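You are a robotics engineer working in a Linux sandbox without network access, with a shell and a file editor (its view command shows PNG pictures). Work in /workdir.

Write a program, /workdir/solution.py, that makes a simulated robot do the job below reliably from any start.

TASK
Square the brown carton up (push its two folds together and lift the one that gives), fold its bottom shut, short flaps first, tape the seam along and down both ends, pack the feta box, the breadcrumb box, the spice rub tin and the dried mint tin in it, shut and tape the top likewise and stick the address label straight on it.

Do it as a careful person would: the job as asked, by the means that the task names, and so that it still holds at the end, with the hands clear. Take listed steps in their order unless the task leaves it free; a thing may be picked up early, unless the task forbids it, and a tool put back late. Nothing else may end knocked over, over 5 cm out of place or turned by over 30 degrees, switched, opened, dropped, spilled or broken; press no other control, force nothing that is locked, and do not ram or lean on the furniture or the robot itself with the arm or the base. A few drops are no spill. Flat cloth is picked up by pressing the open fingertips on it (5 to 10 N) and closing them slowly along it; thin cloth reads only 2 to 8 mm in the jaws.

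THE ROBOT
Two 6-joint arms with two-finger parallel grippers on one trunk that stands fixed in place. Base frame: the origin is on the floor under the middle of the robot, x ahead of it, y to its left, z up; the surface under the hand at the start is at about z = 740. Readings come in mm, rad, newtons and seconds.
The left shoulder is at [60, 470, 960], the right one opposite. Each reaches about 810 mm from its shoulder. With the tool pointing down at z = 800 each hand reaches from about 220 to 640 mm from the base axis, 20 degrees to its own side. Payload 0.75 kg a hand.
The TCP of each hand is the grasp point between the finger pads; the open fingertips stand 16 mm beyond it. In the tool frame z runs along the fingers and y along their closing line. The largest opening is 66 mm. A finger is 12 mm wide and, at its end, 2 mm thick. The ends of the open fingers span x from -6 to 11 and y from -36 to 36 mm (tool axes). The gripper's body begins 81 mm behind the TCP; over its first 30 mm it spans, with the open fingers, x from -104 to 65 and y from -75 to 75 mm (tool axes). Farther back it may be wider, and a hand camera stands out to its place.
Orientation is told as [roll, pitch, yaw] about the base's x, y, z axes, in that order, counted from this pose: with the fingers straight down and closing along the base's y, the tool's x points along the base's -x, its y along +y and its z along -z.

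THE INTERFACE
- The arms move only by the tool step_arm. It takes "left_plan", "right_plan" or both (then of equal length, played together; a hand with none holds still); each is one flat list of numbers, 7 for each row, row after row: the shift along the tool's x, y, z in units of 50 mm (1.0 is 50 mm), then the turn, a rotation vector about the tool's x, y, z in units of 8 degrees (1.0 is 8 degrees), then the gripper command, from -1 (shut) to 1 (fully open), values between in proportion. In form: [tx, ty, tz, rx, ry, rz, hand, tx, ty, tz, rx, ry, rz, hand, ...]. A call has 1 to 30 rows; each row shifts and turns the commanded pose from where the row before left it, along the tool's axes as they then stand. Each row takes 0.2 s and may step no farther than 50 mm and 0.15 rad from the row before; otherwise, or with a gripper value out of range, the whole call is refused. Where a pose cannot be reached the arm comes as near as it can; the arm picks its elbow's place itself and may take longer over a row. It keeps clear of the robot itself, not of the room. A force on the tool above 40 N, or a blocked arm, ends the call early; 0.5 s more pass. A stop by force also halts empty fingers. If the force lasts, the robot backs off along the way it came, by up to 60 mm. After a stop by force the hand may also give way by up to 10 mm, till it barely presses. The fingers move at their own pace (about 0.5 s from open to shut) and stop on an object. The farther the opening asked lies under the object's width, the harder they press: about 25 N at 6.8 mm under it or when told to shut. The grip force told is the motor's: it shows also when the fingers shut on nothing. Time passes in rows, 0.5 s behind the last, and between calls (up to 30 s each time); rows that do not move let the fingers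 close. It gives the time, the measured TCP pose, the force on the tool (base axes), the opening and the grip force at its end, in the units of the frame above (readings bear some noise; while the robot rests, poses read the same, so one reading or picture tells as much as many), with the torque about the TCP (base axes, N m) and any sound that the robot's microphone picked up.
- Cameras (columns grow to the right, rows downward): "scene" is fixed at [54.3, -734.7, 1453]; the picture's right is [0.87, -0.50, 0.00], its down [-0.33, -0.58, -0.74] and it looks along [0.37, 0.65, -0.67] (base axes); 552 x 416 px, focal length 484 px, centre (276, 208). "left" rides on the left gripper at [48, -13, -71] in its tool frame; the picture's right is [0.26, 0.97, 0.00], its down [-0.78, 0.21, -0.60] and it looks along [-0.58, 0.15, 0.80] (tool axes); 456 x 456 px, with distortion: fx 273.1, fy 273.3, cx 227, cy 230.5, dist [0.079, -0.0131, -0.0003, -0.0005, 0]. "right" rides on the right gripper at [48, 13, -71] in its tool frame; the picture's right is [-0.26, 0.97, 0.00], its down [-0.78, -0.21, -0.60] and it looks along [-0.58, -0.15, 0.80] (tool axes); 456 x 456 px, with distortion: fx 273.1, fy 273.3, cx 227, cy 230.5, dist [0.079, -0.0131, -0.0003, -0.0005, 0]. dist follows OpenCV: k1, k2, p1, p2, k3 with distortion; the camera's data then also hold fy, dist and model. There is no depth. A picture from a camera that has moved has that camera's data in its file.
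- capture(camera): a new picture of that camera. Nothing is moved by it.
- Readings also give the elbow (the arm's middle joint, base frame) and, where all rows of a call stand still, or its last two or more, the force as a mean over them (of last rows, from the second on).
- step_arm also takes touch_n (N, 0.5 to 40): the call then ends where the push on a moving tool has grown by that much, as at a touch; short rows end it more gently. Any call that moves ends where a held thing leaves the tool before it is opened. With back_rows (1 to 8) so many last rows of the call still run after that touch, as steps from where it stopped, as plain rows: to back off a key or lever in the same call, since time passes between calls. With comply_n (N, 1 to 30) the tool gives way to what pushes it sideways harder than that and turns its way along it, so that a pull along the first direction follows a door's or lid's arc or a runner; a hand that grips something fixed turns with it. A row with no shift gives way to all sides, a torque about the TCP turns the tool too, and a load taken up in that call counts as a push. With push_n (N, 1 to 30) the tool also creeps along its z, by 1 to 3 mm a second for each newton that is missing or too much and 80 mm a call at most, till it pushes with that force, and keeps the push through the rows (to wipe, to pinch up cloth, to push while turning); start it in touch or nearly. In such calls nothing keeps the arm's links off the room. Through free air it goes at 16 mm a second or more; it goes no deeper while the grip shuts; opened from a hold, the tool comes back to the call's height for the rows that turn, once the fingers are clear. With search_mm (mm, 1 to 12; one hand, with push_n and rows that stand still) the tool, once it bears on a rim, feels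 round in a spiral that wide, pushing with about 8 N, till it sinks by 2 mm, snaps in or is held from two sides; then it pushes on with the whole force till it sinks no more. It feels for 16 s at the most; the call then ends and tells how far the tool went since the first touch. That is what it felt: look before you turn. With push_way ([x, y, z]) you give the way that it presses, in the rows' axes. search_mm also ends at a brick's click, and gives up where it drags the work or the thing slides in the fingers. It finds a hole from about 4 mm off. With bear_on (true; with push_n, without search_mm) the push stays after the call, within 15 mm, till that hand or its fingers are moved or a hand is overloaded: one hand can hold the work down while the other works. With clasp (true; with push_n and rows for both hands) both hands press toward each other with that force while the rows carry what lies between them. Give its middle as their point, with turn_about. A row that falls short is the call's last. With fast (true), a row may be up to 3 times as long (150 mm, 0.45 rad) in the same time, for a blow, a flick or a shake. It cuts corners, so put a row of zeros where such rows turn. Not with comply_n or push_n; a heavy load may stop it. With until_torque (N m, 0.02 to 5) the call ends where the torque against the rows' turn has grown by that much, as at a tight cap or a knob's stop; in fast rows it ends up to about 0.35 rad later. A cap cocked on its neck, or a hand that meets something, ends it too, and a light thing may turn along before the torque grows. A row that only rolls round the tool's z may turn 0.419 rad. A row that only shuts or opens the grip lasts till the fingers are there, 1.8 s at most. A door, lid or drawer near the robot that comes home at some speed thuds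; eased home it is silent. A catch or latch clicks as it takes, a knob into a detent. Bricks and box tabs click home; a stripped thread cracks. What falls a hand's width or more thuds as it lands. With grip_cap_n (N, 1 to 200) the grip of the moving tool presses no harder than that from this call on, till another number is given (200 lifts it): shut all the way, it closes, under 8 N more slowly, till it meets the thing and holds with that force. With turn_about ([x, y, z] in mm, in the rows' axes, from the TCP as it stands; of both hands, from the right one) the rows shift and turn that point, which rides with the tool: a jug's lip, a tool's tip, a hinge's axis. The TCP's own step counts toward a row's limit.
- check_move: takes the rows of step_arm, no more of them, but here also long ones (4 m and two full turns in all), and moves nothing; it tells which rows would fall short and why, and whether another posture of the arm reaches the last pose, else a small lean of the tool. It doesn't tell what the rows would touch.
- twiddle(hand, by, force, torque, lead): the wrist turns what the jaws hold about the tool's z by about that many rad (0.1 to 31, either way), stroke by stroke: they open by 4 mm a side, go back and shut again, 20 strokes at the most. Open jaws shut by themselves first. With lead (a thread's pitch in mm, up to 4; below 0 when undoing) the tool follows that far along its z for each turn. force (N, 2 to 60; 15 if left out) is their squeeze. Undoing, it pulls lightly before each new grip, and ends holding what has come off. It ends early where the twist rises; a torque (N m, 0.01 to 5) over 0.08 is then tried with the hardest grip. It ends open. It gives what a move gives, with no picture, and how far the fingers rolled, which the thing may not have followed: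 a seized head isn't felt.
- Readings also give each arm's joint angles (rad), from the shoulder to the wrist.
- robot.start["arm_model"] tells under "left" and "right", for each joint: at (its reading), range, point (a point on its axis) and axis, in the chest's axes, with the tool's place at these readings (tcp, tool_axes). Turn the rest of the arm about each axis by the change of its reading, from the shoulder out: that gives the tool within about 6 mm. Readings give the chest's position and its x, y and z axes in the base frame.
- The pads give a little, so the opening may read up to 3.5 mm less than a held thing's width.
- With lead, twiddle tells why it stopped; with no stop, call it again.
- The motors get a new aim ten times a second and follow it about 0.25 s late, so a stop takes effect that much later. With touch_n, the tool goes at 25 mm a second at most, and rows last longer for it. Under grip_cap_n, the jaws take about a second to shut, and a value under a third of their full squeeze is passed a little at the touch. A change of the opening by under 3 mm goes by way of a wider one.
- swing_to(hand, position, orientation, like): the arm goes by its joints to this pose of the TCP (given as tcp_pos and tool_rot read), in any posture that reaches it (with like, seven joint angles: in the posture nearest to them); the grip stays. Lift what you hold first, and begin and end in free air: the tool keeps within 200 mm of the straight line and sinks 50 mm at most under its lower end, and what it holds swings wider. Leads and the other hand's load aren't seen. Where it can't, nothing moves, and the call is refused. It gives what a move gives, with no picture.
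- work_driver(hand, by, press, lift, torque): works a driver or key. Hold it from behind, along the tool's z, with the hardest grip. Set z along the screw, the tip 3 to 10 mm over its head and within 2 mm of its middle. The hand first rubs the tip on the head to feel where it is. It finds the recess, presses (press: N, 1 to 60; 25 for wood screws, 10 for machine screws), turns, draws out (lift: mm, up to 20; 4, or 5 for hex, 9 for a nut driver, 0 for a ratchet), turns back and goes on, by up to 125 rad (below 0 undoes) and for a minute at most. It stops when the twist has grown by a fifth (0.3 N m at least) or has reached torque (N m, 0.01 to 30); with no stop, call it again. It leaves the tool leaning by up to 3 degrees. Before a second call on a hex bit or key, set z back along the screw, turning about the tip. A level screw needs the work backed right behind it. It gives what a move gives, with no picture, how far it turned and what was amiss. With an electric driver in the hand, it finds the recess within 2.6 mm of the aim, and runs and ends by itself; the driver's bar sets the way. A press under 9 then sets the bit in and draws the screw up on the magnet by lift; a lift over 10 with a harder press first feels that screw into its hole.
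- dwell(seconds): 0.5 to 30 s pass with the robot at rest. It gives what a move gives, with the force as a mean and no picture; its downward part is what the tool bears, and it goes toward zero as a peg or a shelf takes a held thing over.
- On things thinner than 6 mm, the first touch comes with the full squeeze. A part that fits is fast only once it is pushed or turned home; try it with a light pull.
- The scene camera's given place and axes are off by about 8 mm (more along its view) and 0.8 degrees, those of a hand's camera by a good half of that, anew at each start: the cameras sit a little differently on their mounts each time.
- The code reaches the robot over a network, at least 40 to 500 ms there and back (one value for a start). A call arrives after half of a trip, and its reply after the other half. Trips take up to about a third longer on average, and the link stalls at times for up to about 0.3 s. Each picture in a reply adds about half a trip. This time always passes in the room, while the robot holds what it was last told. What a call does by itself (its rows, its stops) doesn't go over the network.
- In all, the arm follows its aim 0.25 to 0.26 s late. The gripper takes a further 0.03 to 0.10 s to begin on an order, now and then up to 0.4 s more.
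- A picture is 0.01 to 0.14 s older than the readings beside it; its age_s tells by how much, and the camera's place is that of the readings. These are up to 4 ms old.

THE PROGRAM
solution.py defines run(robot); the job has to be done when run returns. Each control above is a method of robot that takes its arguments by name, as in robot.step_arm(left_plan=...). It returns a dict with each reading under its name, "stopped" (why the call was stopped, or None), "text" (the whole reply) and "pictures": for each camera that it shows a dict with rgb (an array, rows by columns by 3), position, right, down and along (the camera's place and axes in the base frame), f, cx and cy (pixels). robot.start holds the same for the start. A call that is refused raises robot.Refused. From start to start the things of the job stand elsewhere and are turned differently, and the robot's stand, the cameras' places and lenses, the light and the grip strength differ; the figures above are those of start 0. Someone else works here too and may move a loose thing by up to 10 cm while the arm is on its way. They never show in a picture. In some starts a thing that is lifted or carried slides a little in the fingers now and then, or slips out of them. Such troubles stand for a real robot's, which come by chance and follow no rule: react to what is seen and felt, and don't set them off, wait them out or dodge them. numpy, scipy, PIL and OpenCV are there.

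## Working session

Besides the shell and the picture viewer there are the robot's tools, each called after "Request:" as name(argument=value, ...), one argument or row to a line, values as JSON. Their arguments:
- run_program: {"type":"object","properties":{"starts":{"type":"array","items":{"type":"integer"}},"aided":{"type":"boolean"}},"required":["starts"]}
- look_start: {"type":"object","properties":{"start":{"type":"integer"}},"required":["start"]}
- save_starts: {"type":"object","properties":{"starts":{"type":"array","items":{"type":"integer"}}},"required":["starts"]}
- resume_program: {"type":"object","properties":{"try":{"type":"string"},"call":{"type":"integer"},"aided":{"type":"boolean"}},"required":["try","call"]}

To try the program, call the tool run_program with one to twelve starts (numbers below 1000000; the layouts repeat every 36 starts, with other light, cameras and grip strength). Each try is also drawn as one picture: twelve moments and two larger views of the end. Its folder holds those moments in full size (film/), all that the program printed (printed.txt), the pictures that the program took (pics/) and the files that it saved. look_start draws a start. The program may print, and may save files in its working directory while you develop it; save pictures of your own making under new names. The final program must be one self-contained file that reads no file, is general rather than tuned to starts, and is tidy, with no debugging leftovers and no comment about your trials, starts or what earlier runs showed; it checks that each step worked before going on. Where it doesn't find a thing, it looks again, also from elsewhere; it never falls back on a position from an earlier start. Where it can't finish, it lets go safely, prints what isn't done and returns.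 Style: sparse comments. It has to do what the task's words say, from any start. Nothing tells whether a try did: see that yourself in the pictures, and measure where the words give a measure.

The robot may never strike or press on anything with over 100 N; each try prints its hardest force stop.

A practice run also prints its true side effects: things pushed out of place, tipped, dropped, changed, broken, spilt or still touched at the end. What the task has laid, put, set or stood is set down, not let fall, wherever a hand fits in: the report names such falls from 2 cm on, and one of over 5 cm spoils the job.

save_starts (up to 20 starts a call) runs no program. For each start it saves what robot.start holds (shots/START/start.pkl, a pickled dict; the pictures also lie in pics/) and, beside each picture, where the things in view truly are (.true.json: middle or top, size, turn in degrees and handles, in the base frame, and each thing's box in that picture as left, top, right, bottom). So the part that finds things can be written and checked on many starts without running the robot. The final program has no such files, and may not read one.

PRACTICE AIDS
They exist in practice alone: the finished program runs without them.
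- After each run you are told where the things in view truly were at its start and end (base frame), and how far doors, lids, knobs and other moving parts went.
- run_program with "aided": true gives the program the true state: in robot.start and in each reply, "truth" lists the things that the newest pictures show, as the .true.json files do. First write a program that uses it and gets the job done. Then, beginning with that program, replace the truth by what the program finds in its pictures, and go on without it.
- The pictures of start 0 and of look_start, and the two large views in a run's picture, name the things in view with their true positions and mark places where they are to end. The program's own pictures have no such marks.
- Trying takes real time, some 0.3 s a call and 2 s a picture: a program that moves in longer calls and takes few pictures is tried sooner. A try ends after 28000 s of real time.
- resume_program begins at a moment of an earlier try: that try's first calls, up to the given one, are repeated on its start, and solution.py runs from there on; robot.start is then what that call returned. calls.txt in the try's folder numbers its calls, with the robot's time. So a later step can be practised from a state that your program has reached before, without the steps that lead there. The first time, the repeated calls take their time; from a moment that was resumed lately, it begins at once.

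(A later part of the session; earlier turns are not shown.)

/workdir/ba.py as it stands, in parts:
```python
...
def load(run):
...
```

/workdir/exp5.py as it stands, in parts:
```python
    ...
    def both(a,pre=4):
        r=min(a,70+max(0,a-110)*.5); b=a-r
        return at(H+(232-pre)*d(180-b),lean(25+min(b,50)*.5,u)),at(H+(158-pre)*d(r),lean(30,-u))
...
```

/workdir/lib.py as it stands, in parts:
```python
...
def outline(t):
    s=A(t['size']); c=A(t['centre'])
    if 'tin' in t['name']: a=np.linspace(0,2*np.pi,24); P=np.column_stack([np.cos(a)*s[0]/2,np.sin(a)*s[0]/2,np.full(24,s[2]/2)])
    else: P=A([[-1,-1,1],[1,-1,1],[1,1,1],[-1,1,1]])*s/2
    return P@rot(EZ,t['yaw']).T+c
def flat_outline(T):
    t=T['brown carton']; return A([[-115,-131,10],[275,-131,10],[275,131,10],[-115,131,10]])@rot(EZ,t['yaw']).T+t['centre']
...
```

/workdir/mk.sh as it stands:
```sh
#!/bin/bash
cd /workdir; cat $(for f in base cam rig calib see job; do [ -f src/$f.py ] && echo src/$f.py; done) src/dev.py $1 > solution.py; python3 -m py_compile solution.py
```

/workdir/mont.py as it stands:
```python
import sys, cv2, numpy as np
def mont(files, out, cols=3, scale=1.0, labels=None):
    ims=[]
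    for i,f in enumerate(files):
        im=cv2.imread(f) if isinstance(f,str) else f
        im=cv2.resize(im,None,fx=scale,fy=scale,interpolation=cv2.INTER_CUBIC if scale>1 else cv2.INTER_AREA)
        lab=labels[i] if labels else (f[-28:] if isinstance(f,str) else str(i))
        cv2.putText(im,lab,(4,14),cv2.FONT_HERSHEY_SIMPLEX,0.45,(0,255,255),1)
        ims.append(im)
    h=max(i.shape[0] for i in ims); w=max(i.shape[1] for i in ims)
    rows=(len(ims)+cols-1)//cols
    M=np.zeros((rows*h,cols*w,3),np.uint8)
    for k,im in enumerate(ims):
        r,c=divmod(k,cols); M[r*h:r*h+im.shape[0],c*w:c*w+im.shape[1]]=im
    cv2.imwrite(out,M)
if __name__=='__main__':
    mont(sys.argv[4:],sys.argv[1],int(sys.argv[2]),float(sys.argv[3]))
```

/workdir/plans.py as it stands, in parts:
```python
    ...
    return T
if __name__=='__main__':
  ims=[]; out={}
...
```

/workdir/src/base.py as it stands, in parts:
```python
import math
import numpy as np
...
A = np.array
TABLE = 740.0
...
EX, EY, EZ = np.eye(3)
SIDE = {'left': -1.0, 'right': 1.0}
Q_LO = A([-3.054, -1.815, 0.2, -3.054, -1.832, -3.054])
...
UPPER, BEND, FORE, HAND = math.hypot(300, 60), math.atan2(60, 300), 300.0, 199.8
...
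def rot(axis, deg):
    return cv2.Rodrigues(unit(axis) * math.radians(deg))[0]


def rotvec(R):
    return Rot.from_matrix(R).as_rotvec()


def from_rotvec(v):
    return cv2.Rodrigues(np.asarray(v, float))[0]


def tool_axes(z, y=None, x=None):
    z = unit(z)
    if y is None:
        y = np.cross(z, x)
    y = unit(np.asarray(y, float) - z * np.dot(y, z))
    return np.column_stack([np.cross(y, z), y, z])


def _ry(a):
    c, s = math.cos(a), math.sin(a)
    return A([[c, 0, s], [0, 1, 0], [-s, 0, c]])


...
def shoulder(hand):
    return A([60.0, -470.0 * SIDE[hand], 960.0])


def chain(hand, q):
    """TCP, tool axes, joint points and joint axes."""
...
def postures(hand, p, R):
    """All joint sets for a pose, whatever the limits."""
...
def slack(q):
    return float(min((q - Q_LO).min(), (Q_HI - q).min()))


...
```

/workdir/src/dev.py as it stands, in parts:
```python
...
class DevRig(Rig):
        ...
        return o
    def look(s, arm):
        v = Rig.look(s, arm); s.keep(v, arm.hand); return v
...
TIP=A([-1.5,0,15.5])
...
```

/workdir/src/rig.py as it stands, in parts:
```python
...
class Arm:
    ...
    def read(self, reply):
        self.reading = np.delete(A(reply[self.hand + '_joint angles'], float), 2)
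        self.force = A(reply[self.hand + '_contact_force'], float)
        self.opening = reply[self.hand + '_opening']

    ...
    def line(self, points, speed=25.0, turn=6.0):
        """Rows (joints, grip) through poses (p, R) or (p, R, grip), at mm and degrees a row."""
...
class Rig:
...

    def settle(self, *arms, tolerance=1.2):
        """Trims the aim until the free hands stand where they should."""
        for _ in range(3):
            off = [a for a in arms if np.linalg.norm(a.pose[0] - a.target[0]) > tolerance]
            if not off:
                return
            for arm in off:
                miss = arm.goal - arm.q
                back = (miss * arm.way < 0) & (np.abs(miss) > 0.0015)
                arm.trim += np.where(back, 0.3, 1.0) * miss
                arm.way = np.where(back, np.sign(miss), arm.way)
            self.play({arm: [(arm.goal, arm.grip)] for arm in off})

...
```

```bash
cd /workdir; cat exp5.py exp6.py dry.py lib.py; ls runs; ls runs/011_start25; cat exp4.py
```

```text
RESUME='/workdir/runs/011_start25/ck_110.pkl'
def experiment(rig):
    L,Rr=rig.left,rig.right
    t=rig.mem['T']['brown carton']; u=rot(EZ,t['yaw'])@EX; c=A([*t['centre'][:2],TABLE])
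    u0=u
    def tell(tag):
        rig.look(Rr); T=rig.truth; w=T['brown carton right wall']
        print(rig.n,tag,'tilt',T['brown carton']['tilt'],T['brown carton']['centre'],w['now'],'eL',(L.pose[0]-L.target[0]).round(0),'eR',(Rr.pose[0]-Rr.target[0]).round(0))
    H=c+118*u+EZ*2
    def d(a): a=math.radians(a); return u*math.cos(a)+EZ*math.sin(a)
    def both(a,pre=4):
        r=min(a,70+max(0,a-110)*.5); b=a-r
        return at(H+(232-pre)*d(180-b),lean(25+min(b,50)*.5,u)),at(H+(158-pre)*d(r),lean(30,-u))
    cur=[110]
    def to(a,pre=4):
        S=[both(x,pre) for x in np.linspace(cur[0],a,2+int(abs(a-cur[0])/2))[1:]]; cur[0]=a
        rig.play({L:[r for s in S for r in L.line([s[0]],1e3,1e3)],Rr:[r for s in S for r in Rr.line([s[1]],1e3,1e3)]}); tell(a)
    to(128)
    for a in (90,70): to(a,0)
    p,R=Rr.target
    for k in (20,50,90):
        rig.go(Rr,(p+u*k-EZ*k*.3,R),speed=8); tell(k)
    rig.scene(); T=rig.truth; t=T['brown carton']; a=T['brown carton right wall']['now']
    u=rot(EZ,t['yaw'])@EX; v=np.cross(EZ,u); c=A([*t['centre'][:2],TABLE])
    p,R=L.target; RL=lean(45,unit(v*.75+u*.66)); pin=c-25*u-121*v+EZ*3.5
    rig.go(L,(p-u*15+EZ*10,R),(p-u*25+EZ*120,R,-1),at(pin-v*50+EZ*120,RL),at(pin-v*25+EZ*30,RL),at(pin+EZ*6,RL)); rig.settle(L); rig.go(L,at(pin-EZ*6,RL),speed=4); rig.show('pin',L)
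    H=c+160*d(a)-v*50.5+EZ*3.5; RR=lean(25,v)
    def arc(f,r=62,off=0): f=math.radians(f); return at(H+r*(-v*math.cos(f)-EZ*math.sin(f))+off*(-v*math.sin(f)+EZ*math.cos(f)),RR)
    p,R=Rr.target; rig.go(Rr,(p+EZ*130,R,-1)); rig.play({Rr:Rr.swing([Rr.solve(*arc(0,62,60),PARKED)])}); rig.go(Rr,arc(0,62,8)); rig.mark('flap')
    def ftell(tag): rig.look(Rr); T=rig.truth; print(rig.n,tag,T['brown carton back bottom flap']['now'],T['brown carton right wall']['now'],T['brown carton']['centre'],Rr.force.round(0))
    for f in (30,60,90):
        rig.go(Rr,*[arc(x,62,3) for x in np.linspace(0,f,10)],speed=10); ftell(f)
        rig.go(Rr,*[arc(x,62,3) for x in np.linspace(f,-10,10)],speed=12); ftell('back')
    rig.go(Rr,*[arc(x,62,3) for x in np.linspace(0,90,10)],speed=10); rig.scene(); rig.call('dwell',seconds=30); ftell('held')
    rig.go(Rr,*[arc(x,62,3) for x in np.linspace(f,-10,10)],speed=12); ftell('back')
RESUME='/workdir/runs/015_start25/ck_gun.pkl'
ROLLER=A([141,-47.5,0]); G=(rot(EY,35.5)@np.diag([-1.,1,-1])).T; GRIP=-G@A([-49,15.5,25])
def gunpose(P,t,g):
    g=math.radians(g); gx=-EZ*math.cos(g)+t*math.sin(g); gz=np.cross(EZ,t); Rg=np.column_stack([gx,np.cross(gz,gx),gz])
    return A(P,float)+Rg@(GRIP-ROLLER),Rg@G
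def experiment(rig):
    L,Rr=rig.left,rig.right
    t=rig.mem['T']['red tape gun']; Rg=rot(EZ,t['yaw']); p=A(t['centre'])+Rg@GRIP; R=Rg@G
    def tell(tag,arm=Rr):
        rig.look(arm); T={t['name']:t for t in rig.log[-1][3]['truth']}; g=T.get('red tape gun'); p,R=Rr.pose
        print(rig.n,tag,g and ((R.T@(A(g['centre'])-p)).round(),(R.T@(A(g['handles'][0])-p)).round(),g['tilt']),'e',(p-Rr.target[0]).round(0),np.degrees(rotvec(R@Rr.target[1].T)).round(1),'F',Rr.force.round(0),Rr.opening,rig.reply['right_gripper_force'],T.get('brown carton',{}).get('centre'),[n for n in T if 'tape' in n and 'gun' not in n])
    t=rot(EZ,150)@EX; P=A([520,-300,752.5+12]); print(G,GRIP)
    rig.play({L:L.swing([L.solve(*gaze('left',[440,50,900],[440,-128,760],[.1,-1,0]),PARKED)])})
    t=-EX; P=A([480,-128,750+12.])
    for g in (-30,-55):
        rig.go(Rr,gunpose(P+EZ*30,t,g),speed=15,turn=4); rig.settle(Rr); print(np.degrees(Rr.goal))
        rig.go(Rr,gunpose(P-EZ*8,t,g),speed=4,rest=6); tell(g,L)
        rig.go(Rr,gunpose(P-EZ*8+t*(80 if g>-40 else 40),t,g),speed=4); tell(g,L); rig.go(Rr,gunpose(P+EZ*25+t*(90 if g>-40 else 45),t,g),speed=6); tell(g,L)
"""Kinematic dry run of a dev solution.py (from its RESUME checkpoint)."""
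import pickle, os, sys, io, contextlib, numpy as np
GG={}; exec(compile(open('/workdir/solution.py').read(),'solution.py','exec'),GG); globals().update({k:v for k,v in GG.items() if not k.startswith('__')})
ck=GG['RESUME']; n=pickle.load(open(ck,'rb'))['n']; L=pickle.load(open(os.path.dirname(ck)+'/log.pkl','rb'))['log']
last=[e for e in L if e[0]<=n][-1][3]; last=dict(last)
for e in L:
    if e[0]<=n and 'left_tcp_pos' in e[3]: last.update(e[3])
pic=pickle.load(open('/workdir/shots/0/start.pkl','rb'))['pictures']
class Fake:
    start=last; rows=0
    def reply(s):
        o=dict(last); o['stopped']=None; o['truth']=list(rig.truth.values())
        for h,a in rig.arms.items():
            q=a.goal-a.offset; o[h+'_joint angles']=np.insert(q,2,0).tolist(); p,R=chain(h,q)[:2]
            o[h+'_tcp_pos']=p.tolist(); o[h+'_tool_rot']=Rot.from_matrix(R@DOWN).as_euler('xyz').tolist(); o[h+'_opening']=33*(a.grip+1)
        return o
    def step_arm(s,**k): s.rows+=max(len(v)//7 for n,v in k.items() if n.endswith('plan'))+4; return s.reply()
    def swing_to(s,**k): return s.reply()
    def dwell(s,**k): return s.reply()
    def capture(s,camera): o=s.reply(); o['pictures']={camera:pic[camera]}; return o
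os.chdir('/tmp'); robot=Fake(); rig=DevRig(robot,ck); rig.truth={**rig.mem.get('T',{}),**rig.truth}
out=io.StringIO()
try:
    with contextlib.redirect_stdout(out): GG['experiment'](rig)
    print('dry ok',rig.n,'calls',round(robot.rows*.2),'s')
except Exception:
    import traceback; traceback.print_exc(limit=-4,file=sys.stdout); sys.exit(1)
if '-v' in sys.argv: print(out.getvalue())
import os, pickle, sys
for f in ('base','cam','rig','calib','see','job'):
    if os.path.exists(f'/workdir/src/{f}.py'): exec(compile(open(f'/workdir/src/{f}.py').read(),f'/workdir/src/{f}.py','exec'))
from mont import mont
np.set_printoptions(suppress=True, linewidth=170, precision=2)
import glob
def rundir(run): return sorted(glob.glob(f'/workdir/runs/{run}*'))[0]
def mkarm(d):
    a=Arm.__new__(Arm); a.stand=np.zeros(3); a.__dict__.update(d); return a
def loadrun(run):
    L=pickle.load(open(rundir(run)+'/log.pkl','rb')); V=[]; last=L['log'][-1][4]
    arms={h:mkarm(last[h]) for h in SIDE}
    for e in L['views']:
        v=View.__new__(View); v.__dict__.update(e['view']); v.n=e['n']; v.cam=e['cam']; v.truth={t['name']:t for t in e['truth'] or []}; v.arms={h:mkarm(e['arms'][h]) for h in SIDE}
        for h in SIDE: v.arms[h].offset=arms[h].offset; v.arms[h].stand=arms[h].stand
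        if v.cam!='scene': v.arm=arms[v.cam]; v.p,v.R=v.arm.camera(v.shot)
        V.append(v)
    return L['log'],V,arms
def bgr(v): return cv2.cvtColor(v.rgb,cv2.COLOR_RGB2BGR)
def draw(im,v,P,col=(0,255,0),closed=True,k=1):
    P=A(P,float); Q=np.vstack([np.linspace(a,b,8) for a,b in zip(P,np.roll(P,-1,0))][:None if closed else -1])
    if (((Q-v.p)@v.R[:,2])<10).any(): return
    cv2.polylines(im,[(((v.project(Q)+.5)*k-.5)*16).astype(np.int32)],False,col,1,cv2.LINE_AA,4)
def outline(t):
    s=A(t['size']); c=A(t['centre'])
    if 'tin' in t['name']: a=np.linspace(0,2*np.pi,24); P=np.column_stack([np.cos(a)*s[0]/2,np.sin(a)*s[0]/2,np.full(24,s[2]/2)])
    else: P=A([[-1,-1,1],[1,-1,1],[1,1,1],[-1,1,1]])*s/2
    return P@rot(EZ,t['yaw']).T+c
def flat_outline(T):
    t=T['brown carton']; return A([[-115,-131,10],[275,-131,10],[275,131,10],[-115,131,10]])@rot(EZ,t['yaw']).T+t['centre']
def upright(im,v): return im if v.cam=='scene' else cv2.rotate(im,cv2.ROTATE_180)
def sheet(run,out='v/a.png',cols=4,scale=.8,ns=None):
    log,V,arms=loadrun(run); V=[v for v in V if ns is None or v.n in ns]
    mont([upright(bgr(v),v) for v in V],out,cols,scale,[f'{v.n} {v.cam}' for v in V])
003_start15
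004_start16
004_start9
005_start1
006_start1
007_start1
008_start22
008_start25
009_start25
010_start25
011_start25
012_start25
013_start25
014_start25
015_start25
016_start25
017_start25
018_start25
019_start25
calls.txt
ck_110.pkl
film
film.png
log.pkl
pics
printed.txt
solution.py
TIP=A([-1.5,0,15.5])
def at(tip,R,off=TIP): return A(tip,float)-R@off,R
def experiment(rig):
    calibrate(rig); L,Rr=rig.left,rig.right
    for a in (L,Rr): print(np.degrees(a.offset), a.mount[:3], a.stand)
    for eye,tg,ah in (([380,-520,1020],[430,-520,770],EX),([520,-470,930],[540,-490,770],EX),([480,-380,900],[530,-480,770],[.3,-1,0]),([520,-620,900],[530,-480,770],[0,1,0]),([330,-540,950],[350,-540,770],EX)):
        rig.play({Rr:Rr.swing([Rr.solve(*gaze('right',eye,tg,ah),PARKED)])},rest=1); rig.show('',Rr); rig.look(Rr)
    rig.play({Rr:Rr.swing([Rr.solve(A([400,-400,1000.]),DOWN,PARKED)])},rest=1); rig.scene()
    rig.mem['T']=dict(rig.truth); rig.mark('cal')
    t=rig.truth['brown carton']; u=rot(EZ,t['yaw'])@EX; c=A([*t['centre'][:2],TABLE])
    def lean(a,d): 
        z=-EZ*math.cos(math.radians(a))+d*math.sin(math.radians(a)); return tool_axes(z,x=-d)
    RL,RR=lean(25,u),lean(20,-u)
    pl=c-115*u+EZ*6; pr=c+275*u+EZ*5
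    rig.play({L:L.swing([L.solve(*at(pl-12*u+EZ*90,RL),PARKED)]),Rr:Rr.swing([Rr.solve(*at(pr+12*u+EZ*90,RR),PARKED)])})
    rig.play({L:L.line([at(pl-12*u+EZ*6,RL)],15),Rr:Rr.line([at(pr+12*u+EZ*6,RR)],15)}); rig.settle(L,Rr); rig.show('down')
    rig.play({L:L.line([at(pl-12*u,RL),at(pl,RL)],6),Rr:Rr.line([at(pr+12*u,RR),at(pr,RR)],6)}); rig.show('at'); rig.scene(); rig.angles(); rig.look(Rr); rig.look(L)
    rig.mark('folds')
    H=c+115*u+EZ*3
    def arc(a,r): a=math.radians(a); return at(H+r*(u*math.cos(a)+EZ*math.sin(a)),RR)
    rig.go(Rr,arc(1,154),speed=3); rig.show('squeeze'); rig.scene(); rig.angles()
    a0=1
    for a in (10,25,45,60):
        rig.go(Rr,*[arc(x,154) for x in np.linspace(a0,a,6)[1:]],speed=10); a0=a; rig.show(a); rig.scene(); rig.angles(a)
    rig.mark('60')
    rig.go(Rr,*[arc(x,154) for x in np.linspace(60,15,8)[1:]],speed=20); p,R=Rr.target; rig.go(Rr,(p+u*15,R),(p+u*15+EZ*150,R)); rig.scene(); rig.angles('free')
    rig.call('dwell',seconds=10); rig.scene(); rig.angles('later')
```

```bash
cd /workdir; ls start0/pics shots/25 shots/25/pics; python3 -c "
import json,glob
for f in glob.glob('shots/25/pics/*scene*.true.json'):
    d=json.load(open(f))
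    for t in (d if isinstance(d,list) else d.get('things',d)): print(t)
"
```

```text
shots/25:
pics
start.pkl

shots/25/pics:
000_left.json
000_left.png
000_left.true.json
000_right.json
000_right.png
000_right.true.json
000_scene.json
000_scene.png
000_scene.true.json

start0/pics:
000_left.json
000_left.png
000_right.json
000_right.png
000_scene.json
000_scene.png
{'name': 'brown carton', 'centre': [460.0, -163.0, 742.0], 'size': [230.0, 101.0, 4.0], 'yaw': -90.0, 'tilt': 0, 'foot_top_z': [740.0, 743.0]}
{'name': 'feta box', 'centre': [443.0, 239.0, 766.0], 'size': [85.0, 52.0, 36.0], 'yaw': -92.0, 'tilt': 0, 'foot_top_z': [748.0, 784.0], 'box': [189, 91, 221, 128]}
{'name': 'brown carton inside', 'top': [415.0, -163.0, 823.0], 'size': [218.0, 148.0], 'yaw': -90.0}
{'name': 'breadcrumb box', 'centre': [347.0, 243.0, 768.0], 'size': [90.0, 50.0, 40.0], 'yaw': -92.0, 'tilt': 0, 'foot_top_z': [748.0, 788.0], 'box': [146, 96, 178, 136]}
{'name': 'spice rub tin', 'centre': [439.0, 129.0, 767.0], 'size': [54.0, 54.0, 38.0], 'yaw': 178.0, 'tilt': 0, 'foot_top_z': [748.0, 786.0], 'box': [204, 121, 231, 150]}
{'name': 'dried mint tin', 'centre': [343.0, 133.0, 769.0], 'size': [50.0, 50.0, 42.0], 'yaw': 178.0, 'tilt': 0, 'foot_top_z': [748.0, 790.0], 'box': [158, 128, 185, 159]}
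{'name': 'address label', 'centre': [581.0, 60.0, 815.0], 'size': [76.0, 114.0, 0.0], 'yaw': -90.0, 'tilt': 0, 'foot_top_z': [814.0, 816.0], 'box': [261, 104, 327, 136]}
{'name': 'goods board', 'centre': [393.0, 193.0, 744.0], 'size': [200.0, 210.0, 8.0], 'yaw': 178.0, 'tilt': 0, 'foot_top_z': [740.0, 748.0], 'box': [137, 100, 246, 171]}
{'name': 'brown carton left bottom flap', 'centre': [372.0, -128.0, 748.0], 'handles': [[340.0, -154.0, 749.0]], 'moves': 'turns', 'axis': [0.01, -1.0, 0.03], 'pivot': [413.0, -128.0, 748.0], 'now': 0.0, 'shut_open': [90.0, 0.0], 'box': [191, 199, 261, 268]}
{'name': 'brown carton front bottom flap', 'centre': [368.0, -163.0, 742.0], 'handles': [[336.0, -126.0, 742.0]], 'moves': 'turns', 'axis': [-0.01, 1.0, 0.0], 'pivot': [409.0, -163.0, 742.0], 'now': 0.0, 'shut_open': [90.0, 0.0], 'box': [189, 211, 259, 304]}
{'name': 'brown carton left wall', 'centre': [459.0, -128.0, 748.0], 'moves': 'turns', 'axis': [-1.0, -0.01, 0.0], 'pivot': [460.0, -208.0, 749.0], 'now': 2.0, 'shut_open': [90.0, 0.0], 'box': [232, 186, 313, 254]}
{'name': 'label feeder', 'centre': [607.0, 60.0, 777.0], 'size': [120.0, 118.0, 75.0], 'yaw': -90.0, 'tilt': 0, 'foot_top_z': [740.0, 815.0], 'box': [270, 98, 344, 168]}
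{'name': 'brown carton back bottom flap', 'centre': [369.0, -323.0, 751.0], 'handles': [[337.0, -361.0, 751.0]], 'moves': 'turns', 'axis': [0.01, -1.0, 0.0], 'pivot': [410.0, -323.0, 751.0], 'now': 0.0, 'shut_open': [90.0, 0.0], 'box': [214, 257, 316, 388]}
{'name': 'brown carton right bottom flap', 'centre': [373.0, -358.0, 745.0], 'handles': [[341.0, -333.0, 744.0]], 'moves': 'turns', 'axis': [-0.01, 1.0, -0.03], 'pivot': [414.0, -358.0, 745.0], 'now': -0.0, 'shut_open': [90.0, 0.0], 'box': [265, 368, 316, 388]}
{'name': 'brown carton back wall', 'centre': [460.0, -323.0, 751.0], 'moves': 'turns', 'axis': [-1.0, -0.01, 0.0], 'pivot': [461.0, -438.0, 749.0], 'now': 178.0, 'shut_open': [90.0, 0.0], 'box': [259, 239, 382, 370]}
{'name': 'brown carton left top flap', 'centre': [547.0, -127.0, 748.0], 'handles': [[579.0, -127.0, 748.0]], 'moves': 'turns', 'axis': [-0.01, 1.0, -0.03], 'pivot': [506.0, -127.0, 748.0], 'now': 0.0, 'shut_open': [90.0, 0.0], 'box': [279, 177, 354, 239]}
```

View /workdir/start0/pics/000_scene.png

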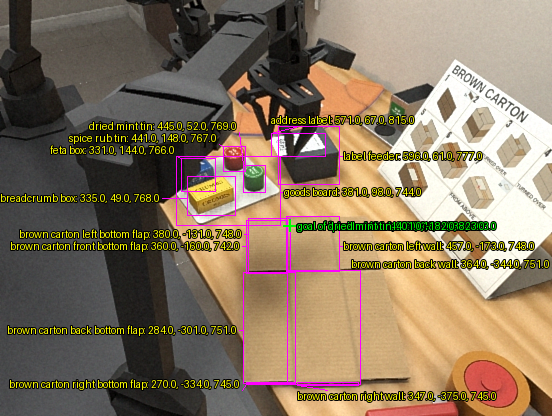

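View /workdir/runs/011_start25/film.png

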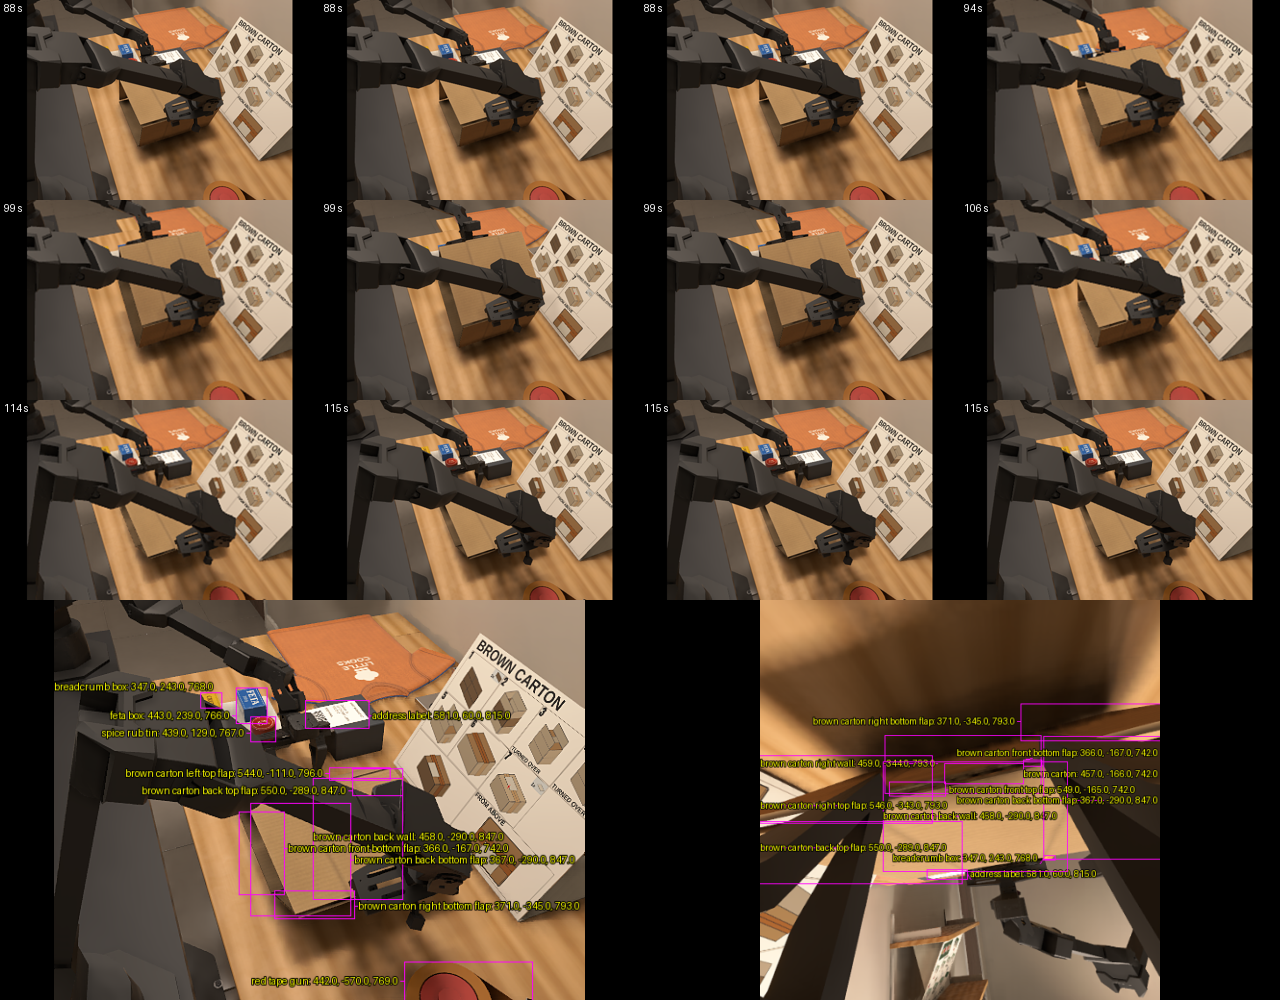

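```bash
cd /workdir; cat plans.py; cat feas.py; cat > overlay.py <<'E'
from lib import *
import json
def start_truth(s):
    T={}
    for f in glob.glob(f'/workdir/shots/{s}/pics/*.true.json'):
        d=json.load(open(f))
        for t in (d if isinstance(d,list) else d.get('things',d)): T[t['name']]=t
    return T
if __name__=='__main__':
    im=np.full((620,1200,3),255,np.uint8)
    def px(P): P=A(P); return np.column_stack([420-P[:,1],800-P[:,0]]).astype(np.int32)
    for x in range(200,801,100): cv2.line(im,(0,800-x),(1200,800-x),(225,225,225)); cv2.putText(im,str(x),(2,798-x),0,.4,(0,0,0))
    for y in range(-700,401,100): cv2.line(im,(420-y,0),(420-y,620),(225,225,225)); cv2.putText(im,str(y),(420-y,612),0,.4,(0,0,0))
    for s in range(36):
        T=start_truth(s); row=[s]
        for n,c in (('goods board',(0,160,0)),('label feeder',(0,0,0))):
            if n in T: o=outline(T[n]); cv2.polylines(im,[px(o)],True,c,1,cv2.LINE_AA); row+=[n[0],o[o[:,1].argmin(),:2].round().tolist()]
        if 'red tape gun' in T:
            t=T['red tape gun']; G=A([[-153,-16,0],[-20,-16,0],[0,50,0],[35,63,0],[80,40,0],[153,-47,0],[141,-60,0],[-20,-26,0]])@rot(EZ,t['yaw']).T+t['centre']; cv2.polylines(im,[px(G)],True,(0,0,255),1,cv2.LINE_AA); row+=['gun',t['centre'][:2],t['yaw']]
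        if 'brown carton' in T:
            o=flat_outline(T); cv2.polylines(im,[px(o[[0,3]])],False,(255,120,0),1,cv2.LINE_AA); cv2.polylines(im,[px(o[[1,2]])],False,(255,0,255),1,cv2.LINE_AA); row+=['LF',o[[0,3]].mean(0)[:2].round().tolist(),T['brown carton']['yaw']+90]
        print(*row)
    cv2.imwrite('v/a.png',im)
E
python3 overlay.py | tr -d '[],' | sed 's/\.0//g'
```

```text
exec(open('lib.py').read())
import json
def start_truth(i):
    T={}
    for c in ['scene','left','right']:
        for t in json.load(open(f'/workdir/shots/{i}/pics/000_{c}.true.json'))['things']: T[t['name']]=t
    if 'brown carton' not in T:
        t=T.get('brown carton inside'); R=rot(EZ,t['yaw']); T['brown carton']=dict(centre=list((A(t['top'])+R@[0,44.5,-81]).round()),yaw=t['yaw'])
    if 'goods board' not in T:
        t=T['spice rub tin']; T['goods board']=dict(centre=list(A(t['centre'])+rot(EZ,t['yaw'])@[-48,-62,-23]),yaw=t['yaw'],size=[200,210,8],name='b')
    return T
if __name__=='__main__':
  ims=[]; out={}
  for i in range(36):
    s=pickle.load(open(f'shots/{i}/start.pkl','rb')); v=View(s['pictures']['scene']); T=start_truth(i); k=4.
    ys=np.arange(450,-800,-k); xs=np.arange(800,180,-k); Y,X=np.meshgrid(ys,xs)
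    im=cv2.remap(bgr(v),v.project(np.dstack([X,Y,np.full(X.shape,745.)])).astype(np.float32),None,1)
    px=lambda P:np.column_stack([(450-A(P)[:,1])/k,(800-A(P)[:,0])/k]).astype(np.int32)
    for n in ('goods board','address label'): cv2.polylines(im,[px(outline(T[n]))],True,(0,255,0))
    cv2.polylines(im,[px(flat_outline(T))],True,(0,255,0)); ims.append(im)
    t=T['brown carton']; R=rot(EZ,t['yaw']); c=A(t['centre']); loc=lambda P:(A(P)-c)@R
    g=np.vstack([outline(T[n]) for n in ('feta box','breadcrumb box','spice rub tin','dried mint tin')]); l=loc(g); b=outline(T['goods board'])
    f=[t for n,t in T.items() if 'bottom flap' in n]
    print(i,'left',(c+R@[-115,0,0])[:2].round(),'right',(c+R@[275,0,0])[:2].round(),'yaw',t['yaw']+90,'board y',b[:,1].min().round(),'goods y',g[:,1].min().round(),'gap',(-115-l[:,0].max()).round(),'label',T['address label']['centre'][:2],'bottom side',np.sign(loc(f[0]['centre'])[1]) if f else None, T.get('red tape gun',{}).get('centre',''),T.get('carton leaflet',{}).get('centre',''),T.get('carton leaflet',{}).get('size',''))
  mont(ims,'v/a.png',6,1)
exec(open('lib.py').read())
ROLLER=A([141,-47.5,0]); GRIP=A([-48,-16.5,-4])
def gunpose(P,t,g,G):
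    g=math.radians(g); gx=-EZ*math.cos(g)+t*math.sin(g); gz=np.cross(EZ,t); Rg=np.column_stack([gx,np.cross(gz,gx),gz])
    return P+Rg@(GRIP-ROLLER),Rg@G
for name,G in (('A',np.diag([-1.,1,-1])),('B',np.diag([1.,-1,-1]))):
  print(name,'pick',[np.degrees(q).round() for q in postures('right',A([394,-586,765.]),G)])
  for head in (120,150,165,180):
    t=rot(EZ,head)@EX
    for top in (925,848):
      c=A([450,-170,top]); print(name,head,top)
      for s,h,g in ((-127,-50,15),(-127,12,10),(0,12,-20),(127,12,-55),(127,-50,-65),(127,-50,-30)):
        if (s,h) in((-127,12),(127,12)) or g==-30: continue
        qs=postures('right',*gunpose(c+t*s+EZ*h,t,g,G)); print('   ',s,h,g,*[(np.degrees(q).round().astype(int).tolist(),'ok' if slack(q)>0 else 'X') for q in qs])
0 g 280 -6 l 639 -11 LF 494 -102 -28
1 g 465 56 l 583 51 LF 371 -33 16
2 g 431 -64 LF 455 -108 -2
3 g 468 73
4 g 456 89 LF 423 31 5
5 g 288 105 l 570 96 LF 487 -7 -11
6 g 488 87 LF 350 -96 29
7 g 480 201 LF 422 55 0
8 g 472 55 LF 526 -103 -14
9 g 300 -56 LF 382 -98 14
10 g 260 51 LF 383 -12 19
11 g 480 -46
12 g 447 154
13 g 339 62 LF 445 -43 16
14 g 277 39 l 598 78 LF 416 -18 -12
15 g 473 -46 gun 437 -586 2
16 g 258 -32 LF 435 -55 -6
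17 g 347 75 LF 531 -44 -21
18 g 276 20 l 558 -85
19 g 285 28 LF 430 -119 -4
20 g 287 159 LF 468 12 -3
21 g 258 72 l 671 8 LF 412 -26 18
22 g 277 102 LF 423 -68 11
23 g 298 64 l 591 0 LF 441 -87 13
24 g 461 37 LF 369 -26 20
25 g 489 85 l 548 -0 LF 460 -48 0
26 LF 406 -195 1
27 g 295 117 l 655 88 LF 476 13 -16
28 g 434 29 LF 431 -19 14
29 g 505 -93 LF 437 -146 12
30 g 336 13 LF 486 -38 -16
31 g 460 113 l 532 -34 LF 349 -78 27
32 g 450 174 LF 455 33 4
33 g 481 102 LF 373 24 26
34 g 281 2 LF 435 -25 -13
35 LF 420 -76 -1
```

View /workdir/v/a.png

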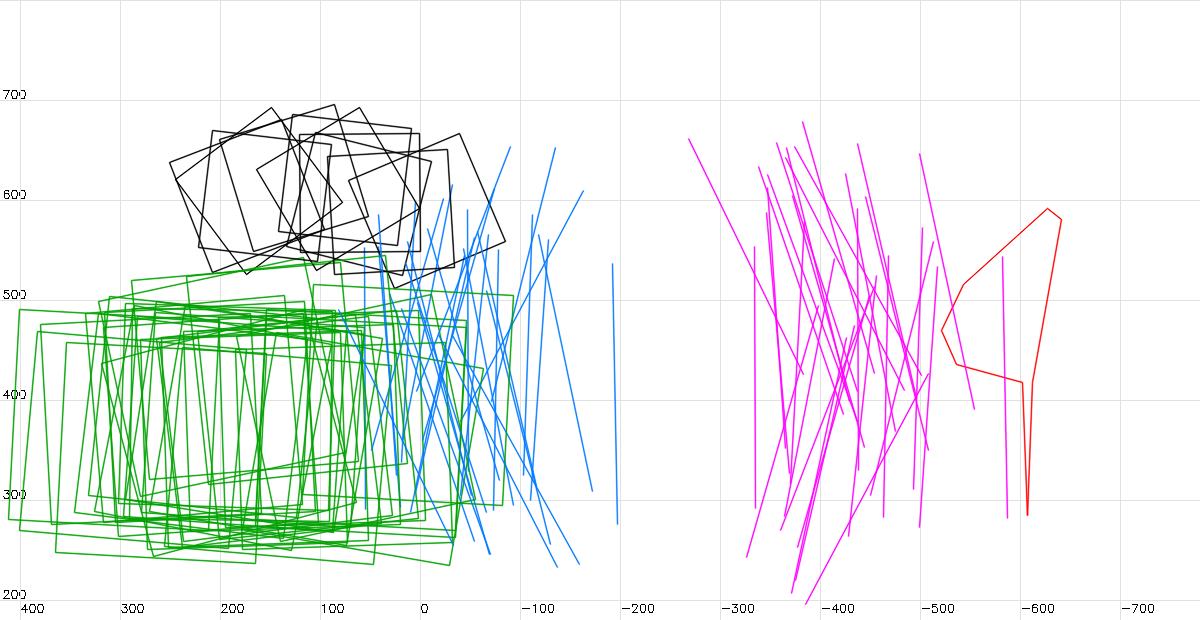

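```bash
cd /workdir; cat > feas.py <<'E'
from lib import *
ROLLER=A([141,-47.5,0]); GRIP=A([-45,-16.5,0])
def gunpose(P,t,g,G):
    g=math.radians(g); gx=-EZ*math.cos(g)+t*math.sin(g); gz=np.cross(EZ,t); Rg=np.column_stack([gx,np.cross(gz,gx),gz])
    return P+Rg@(GRIP-ROLLER),Rg@G
def grip(kind,gam):
    z=A([math.sin(math.radians(gam)),0,-math.cos(math.radians(gam))]); return tool_axes(z,y=EY if kind=='A' else -EY)
path=[(-127,-55,-20),(-127,12,-25),(-60,12,-30),(0,12,-30),(60,12,-30),(115,12,-40),(127,0,-60),(127,-55,-60),(127,-55,-35)]
for kind,gam in (('A',0),('A',36),('B',0),('B',30),('B',57)):
  G=grip(kind,gam)
  for xc in (400,460):
    out=[]
    for head in range(90,300,15):
      t=rot(EZ,head)@EX; best=None
      for br in (0,1):
        sl=9; wx=1e9; s5=9
        for top in (925,849):
          c=A([xc,-200,top]); q=None
          for a,b in zip(path,path[1:]):
            for s,h,g in np.linspace(a,b,5):
              p,R=gunpose(c+t*s+EZ*h,t,g,G); qs=postures('right',p,R)
              if not qs: sl=-9; continue
              n=qs[br] if q is None else min(qs,key=lambda x:np.abs(x-q).sum())
              if q is not None and np.abs(n-q).max()>.6: sl=min(sl,-5)
              q=n; sl=min(sl,slack(q)); wx=min(wx,(p-200*R[:,2])[0]); s5=min(s5,abs(q[4]))
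        if best is None or sl>best[0]: best=(sl,br,wx,s5)
      out.append(f'{head}:{math.degrees(best[0]):.0f}/{best[1]}/x{best[2]:.0f}/s{math.degrees(best[3]):.0f}' if best[0]>0 else '')
    print(kind,gam,xc,*[o for o in out if o])
E
python3 feas.py
```

```text
A 0 400 90:8/0/x200/s59 105:22/1/x136/s38 120:8/1/x91/s29 180:5/0/x127/s56 195:11/0/x188/s88 210:9/0/x264/s94
A 0 460 90:3/0/x260/s51 105:20/1/x196/s34 120:2/1/x151/s30 165:10/0/x145/s44 180:14/0/x187/s70 195:18/0/x248/s91 210:2/0/x324/s100
A 36 400 120:18/1/x73/s14 210:8/0/x157/s75 225:13/0/x250/s89 240:6/0/x353/s100
A 36 460 120:23/1/x133/s9 195:2/0/x140/s55 210:19/0/x217/s77
B 0 400 90:8/0/x200/s59 105:22/1/x136/s38 120:32/1/x91/s29 135:32/1/x66/s30 150:24/1/x64/s30 165:11/1/x85/s34 180:2/1/x127/s56 195:6/1/x188/s88
B 0 460 90:3/0/x260/s51 105:20/1/x196/s34 120:31/1/x151/s30 135:35/1/x126/s30 150:26/1/x124/s33 165:15/1/x145/s44 180:12/1/x187/s70 195:6/1/x248/s91
B 30 400 105:9/0/x140/s33 120:27/0/x70/s12 135:10/0/x24/s1
B 30 460 105:5/0/x200/s27 120:26/0/x130/s8 195:5/1/x158/s63 210:5/1/x236/s82
B 57 400 120:12/0/x97/s37 135:31/0/x28/s30 150:42/0/x-16/s29 165:42/0/x-32/s31 180:22/0/x-18/s27
B 57 460 135:31/0/x88/s31 150:47/0/x44/s33 165:41/0/x28/s31 210:7/1/x153/s56
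```

```bash
cd /workdir
cat > src/body.py <<'E'
class Box:
    def __init__(self, centre, axes, size):
        self.centre, self.axes, self.half = A(centre, float), axes, A(size, float) / 2

    def distance(self, points):
        d = np.abs((points - self.centre) @ self.axes) - self.half
        return np.linalg.norm(np.maximum(d, 0), axis=-1) + np.minimum(d.max(-1), 0)

    def moved(self, p, R):
        return Box(p + R @ self.centre, R @ self.axes, self.half * 2)

    def edges(self, step=14.0):
        lines = [np.linspace(-h, h, 2 + int(2 * h / step)) for h in self.half]
        grid = np.stack(np.meshgrid(*lines), -1).reshape(-1, 3)
        return self.centre + grid[(np.abs(grid) > self.half - 1e-6).sum(1) >= 2] @ self.axes.T


def span(x, y, z):
    ends = A([x, y, z], float)
    return Box(ends.mean(1), np.eye(3), np.abs(ends[:, 1] - ends[:, 0]))


@functools.lru_cache(None)
def hand_shape(hand, opening):
    """The hand as boxes in the tool's axes, and points on them."""
    s, g = SIDE[hand], opening / 2
    boxes = [span((-24, 24), (-75, 75), (-100, -73)), span((-38, 15), (-22, 22), (-133, -100)),
             span((-110, -62), (-22, 22), (-138, -96)), span((-62, -38), (-10, 10), (-133, -117)),
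             span((24, 62), (5 * s, 21 * s), (-92, -65)), span((-36, 36), (-36, 36), (-230, -133))]
    for k in (-1, 1):
        boxes += [span(x, (k * g, k * (g + thick)), z) for x, thick, z in (
            ((-2, 10), 4, (5, 15.5)), ((-6, 13), 9, (-7, 5)), ((-14, 16), 15, (-20, -7)),
            ((-22, 22), 20, (-35, -20)), ((-26, 27), 23, (-73, -35)))]
    return boxes, np.vstack([box.edges() for box in boxes])


def arm_shape(arm, q, grip):
    """Hand and forearm as boxes in the base frame, and points on them."""
    p, R, joints, axes = chain(arm.hand, q)
    boxes, points = hand_shape(arm.hand, round(33 * (grip + 1)))
    fore = Box((joints[2] + joints[3]) / 2 + arm.stand, tool_axes(axes[3], y=axes[1]), (60, 60, FORE + 40))
    return [box.moved(p + arm.stand, R) for box in boxes] + [fore], np.vstack([p + arm.stand + points @ R.T, fore.edges(25)])


def clearance(points, boxes):
    return min((float(box.distance(points).min()) for box in boxes), default=1e3)
E
sed -i 's/^import math$/import functools\nimport math/' src/base.py
sed -i 's/base cam rig calib see job/base cam body rig calib see job/' mk.sh; sed -i "s/'base','cam','rig'/'base','cam','body','rig'/" lib.py
python3 - <<'E'
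import re
s=open('/workdir/src/rig.py').read()
s=s.replace('''    def settle(self''','''    def both(self, pairs, speed=25.0, turn=6.0, rest=0, **options):
        """Takes the hands together through pairs of poses (left, right)."""
        arms, tracks = (self.left, self.right), ([], [])
        last = [arm.target for arm in arms]
        for pair in pairs:
            steps = [(A(b[0], float) - a[0], rotvec(a[1].T @ b[1])) for a, b in zip(last, pair)]
            n = max(1, math.ceil(max(max(np.linalg.norm(d) / speed, math.degrees(np.linalg.norm(v)) / turn) for d, v in steps) - 1e-3))
            for track, a, b, (d, v) in zip(tracks, last, pair, steps):
                track += [(a[0] + d * t, a[1] @ from_rotvec(v * t), *b[2:]) for t in np.arange(1, n + 1) / n]
            last = pair
        return self.play({arm: arm.line(track, 1e3, 1e3) for arm, track in zip(arms, tracks)}, rest, **options)

    def settle(self''')
open('/workdir/src/rig.py','w').write(s)
s=open('/workdir/src/base.py').read()
s=s.replace('''def _ry(a):''','''def heading(deg):
    return A([math.cos(math.radians(deg)), math.sin(math.radians(deg)), 0.0])


def bearing(v):
    return math.degrees(math.atan2(v[1], v[0]))


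def lean(deg, toward, roll=0.0):
    """Tool axes with the fingers leaning from straight down toward a level direction, the camera below."""
    z = -EZ * math.cos(math.radians(deg)) + toward * math.sin(math.radians(deg))
    return tool_axes(z, y=np.cross(EZ, toward)) @ rot(EZ, roll)


def at(point, R, *grip, tip=TIP):
    return (A(point, float) - R @ tip, R, *grip)


def _ry(a):''').replace("SIDE = {","TIP = A([-1.5, 0.0, 15.5])\nSIDE = {")
open('/workdir/src/base.py','w').write(s)
s=open('/workdir/src/dev.py').read()
s=s[:s.index('TIP=A(')]
s=s.replace('''    def look(s, arm):''','''    obstacles = {}; checks = False
    def play(s, plans, rest=0, **o):
        if s.checks:
            n = max(map(len, plans.values())); worst = {}
            for i in sorted({*range(0, n, 2), n-1}):
                S = {}
                for a in s.arms.values():
                    q, g = plans[a][min(i, len(plans[a])-1)] if a in plans else (a.goal, a.grip); S[a.hand] = arm_shape(a, q, g)
                    if a not in plans: continue
                    D = {k: clearance(S[a.hand][1], b) for k, b in s.obstacles.items()}; D['table'] = S[a.hand][1][:, 2].min()-TABLE
                    D['lim'] = math.degrees(slack(q))*1.5; D['reach'] = 605-np.linalg.norm(chain(a.hand, q)[2][3]-shoulder(a.hand)); D['sing'] = abs(math.degrees(q[4]))
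                    for k, d in D.items(): worst[a.hand[0]+':'+k] = min(worst.get(a.hand[0]+':'+k, (1e3, 0)), (round(d), i))
                worst['hands'] = min(worst.get('hands', (1e3, 0)), (round(clearance(S['left'][1], S['right'][0])), i))
            print('CHK', s.n+1, f'n={n}', *[f'{k}={d}@{i}' for k, (d, i) in worst.items() if d < 15], file=sys.stderr)
        return Rig.play(s, plans, rest, **o)
    def furnish(s, T):
        s.obstacles = {n.split()[0]: [Box(t['centre'], rot(EZ, t['yaw']), t['size'])] for n, t in T.items() if 'size' in t and 'centre' in t and 'carton' not in n and 'gun' not in n}
        t = T.get('red tape gun')
        if t: s.obstacles['gun'] = [b.moved(A(t['centre'], float), rot(EZ, t['yaw'])) for b in (span((-18, 89), (-43, 63), (-29, 29)), span((-153, -18), (-27, -6), (-17, 17)), span((89, 153), (-60, 0), (-29, 29)))]
    def look(s, arm):''')
open('/workdir/src/dev.py','w').write(s)
s=open('/workdir/dry.py').read()
s=s.replace("out=io.StringIO()","out=io.StringIO(); rig.checks=True; rig.furnish(rig.truth)")
open('/workdir/dry.py','w').write(s)
E
cat runs/009_start25/solution.py | sed -n '/^RESUME/,$p'; cat runs/009_start25/printed.txt | head -20;  cat runs/011_start25/solution.py | sed -n '/^RESUME/,$p'; cat runs/011_start25/printed.txt | head -20
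```

```text
RESUME='/workdir/runs/008_start25/ck_folds.pkl'
def experiment(rig):
    L,Rr=rig.left,rig.right
    t=rig.mem['T']['brown carton']; u=rot(EZ,t['yaw'])@EX; c=A([*t['centre'][:2],TABLE])
    RL=lean(25,u); pl=c-115*u+EZ*2; pr=c+275*u+EZ*2; RR=lean(10,-u)
    def tell(tag):
        rig.look(Rr); T=rig.truth; w=T['brown carton right wall']
        print(rig.n,tag,'tilt',T['brown carton']['tilt'],T['brown carton']['centre'],w['now'],'eL',(L.pose[0]-L.target[0]).round(0),'eR',(Rr.pose[0]-Rr.target[0]).round(0),'F',L.force.round(0),Rr.force.round(0))
    rig.play({L:L.line([at(pl+5*u,RL)],3),Rr:Rr.line([at(pr-12*u,RR),at(pr-12*u+EZ*20,RR)],4)}); tell('up')
    for k in (5,10,15,20):
        rig.play({L:L.line([at(pl+(5+k*.6)*u,RL)],3),Rr:Rr.line([at(pr-(12+k)*u+EZ*20,RR)],3)}); tell(k)
        if rig.truth['brown carton right wall']['now']>6: break
    H=c+115*u+EZ*2
    def arc(a,r):
        R=lean(10+min(a,20),-u); a=math.radians(a); return at(H+r*(u*math.cos(a)+EZ*math.sin(a)),R)
    a0=8
    for a,pre in ((15,10+k),(25,18),(35,12),(45,10),(60,8),(70,8)):
        rig.play({L:L.line([at(pl+pre*.5*u,RL)],3),Rr:Rr.line([arc(a,160-pre)],6)}); tell(a)
    rig.scene(); rig.mark('70')
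    for a in (60,50,40,30,20):
        rig.go(Rr,arc(a,158),speed=8); tell(a)
    rig.call('dwell',seconds=10); tell('later')
36 up tilt 2 [462.0, -163.0, 748.0] 2.1 eL [8. 7. 1.] eR [  1. -14.  -1.] F [-11.  19.   5.] [ -1. -12.  -4.]
38 5 tilt 2 [463.0, -163.0, 748.0] 2.1 eL [ 8. 10.  2.] eR [  3. -18.   0.] F [-15.  25.   7.] [  2. -15.  -3.]
40 10 tilt 0 [466.0, -163.0, 743.0] 8.3 eL [11. 12.  1.] eR [  5. -22.   0.] F [-17.  30.  10.] [  0. -19.  -0.]
42 15 tilt 0 [466.0, -163.0, 743.0] 14.0 eL [12. 12.  1.] eR [  3. -21.  -1.] F [14. -2.  1.] [ -4. -17.   3.]
44 25 tilt 0 [467.0, -162.0, 743.0] 24.5 eL [12. 12.  1.] eR [  4. -18.   3.] F [ 9.  0. -2.] [ -1. -13.  -1.]
46 35 tilt 0 [466.0, -161.0, 743.0] 35.0 eL [12. 10.  1.] eR [  4. -11.   3.] F [ 5.  3. -4.] [-1. -8. -2.]
48 45 tilt 1 [466.0, -161.0, 743.0] 45.0 eL [12.  9.  1.] eR [ 3. -9.  3.] F [ 6.  1. -4.] [-1. -7. -3.]
50 60 tilt 1 [464.0, -164.0, 743.0] 61.7 eL [9. 6. 2.] eR [ 2. -5.  2.] F [13. -8. -5.] [-2. -3. -2.]
52 70 tilt 1 [463.0, -166.0, 744.0] 72.3 eL [8. 5. 2.] eR [ 1. -4.  2.] F [11. -7. -5.] [-2. -2. -3.]
MARK 70 53
55 60 tilt 1 [461.0, -168.0, 745.0] 62.8 eL [5. 3. 2.] eR [ 1. -1.  0.] F [ 8. -8. -4.] [ 1. -1.  2.]
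57 50 tilt 1 [461.0, -168.0, 744.0] 53.6 eL [5. 3. 3.] eR [ 1. -1.  1.] F [ 8. -6. -5.] [ 2. -0.  4.]
59 40 tilt 1 [461.0, -168.0, 744.0] 44.6 eL [5. 3. 3.] eR [-0. -1.  1.] F [ 7. -6. -5.] [ 2. -1.  3.]
61 30 tilt 1 [461.0, -167.0, 744.0] 34.5 eL [5. 2. 4.] eR [ 1. -3.  2.] F [ 7. -5. -3.] [ 3. -3.  5.]
63 20 tilt 1 [461.0, -167.0, 744.0] 24.1 eL [6. 2. 4.] eR [ 0. -3. -0.] F [ 5. -4. -3.] [-2. -3.  3.]
65 later tilt 2 [462.0, -167.0, 745.0] 24.3 eL [6. 2. 7.] eR [-1. -4. -2.] F [ 4. -1. -3.] [-1. -3.  3.]
RESUME='/workdir/runs/009_start25/ck_70.pkl'
def experiment(rig):
    L,Rr=rig.left,rig.right
    t=rig.mem['T']['brown carton']; u=rot(EZ,t['yaw'])@EX; c=A([*t['centre'][:2],TABLE])
    def tell(tag):
        rig.look(Rr); T=rig.truth; w=T['brown carton right wall']
        print(rig.n,tag,'tilt',T['brown carton']['tilt'],T['brown carton']['centre'],w['now'],'eL',(L.pose[0]-L.target[0]).round(0),'eR',(Rr.pose[0]-Rr.target[0]).round(0))
    H=c+118*u+EZ*2
    def d(a): a=math.radians(a); return u*math.cos(a)+EZ*math.sin(a)
    def both(a,pre=4):
        r=min(a,70+max(0,a-110)*.5); b=a-r
        return at(H+(232-pre)*d(180-b),lean(25+min(b,50)*.5,u)),at(H+(158-pre)*d(r),lean(30,-u))
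    cur=[70]
    def to(a,pre=4):
        S=[both(x,pre) for x in np.linspace(cur[0],a,2+int(abs(a-cur[0])/2))[1:]]; cur[0]=a
        rig.play({L:[r for s in S for r in L.line([s[0]],1e3,1e3)],Rr:[r for s in S for r in Rr.line([s[1]],1e3,1e3)]}); tell(a)
    for a in (80,90,100,110): to(a)
    rig.scene(); rig.mark('110')
    for a in (90,70,60,50,40): to(a,-3)
    rig.scene()
55 80 tilt 9 [460.0, -169.0, 761.0] 80.0 eL [ 3.  4. -5.] eR [ 1. -4.  1.]
57 90 tilt 19 [460.0, -174.0, 781.0] 90.2 eL [ 3.  4. -4.] eR [ 2. -4.  2.]
59 100 tilt 30 [460.0, -183.0, 801.0] 101.0 eL [ 3.  4. -1.] eR [ 3. -4.  3.]
61 110 tilt 40 [459.0, -195.0, 817.0] 111.4 eL [3. 2. 0.] eR [ 2. -4.  4.]
MARK 110 62
64 90 tilt 20 [457.0, -170.0, 782.0] 88.3 eL [ 2.  1. -1.] eR [ 1. -3.  1.]
66 70 tilt 0 [457.0, -167.0, 742.0] 69.6 eL [ 2. -1.  3.] eR [ 2. -3.  2.]
68 60 tilt 0 [457.0, -167.0, 742.0] 59.7 eL [ 2. -1.  2.] eR [ 1. -1.  2.]
70 50 tilt 0 [457.0, -166.0, 742.0] 49.5 eL [ 2. -1.  1.] eR [ 2. -2.  1.]
72 40 tilt 0 [457.0, -166.0, 742.0] 39.4 eL [ 2. -1.  0.] eR [ 2. -1.  1.]
```

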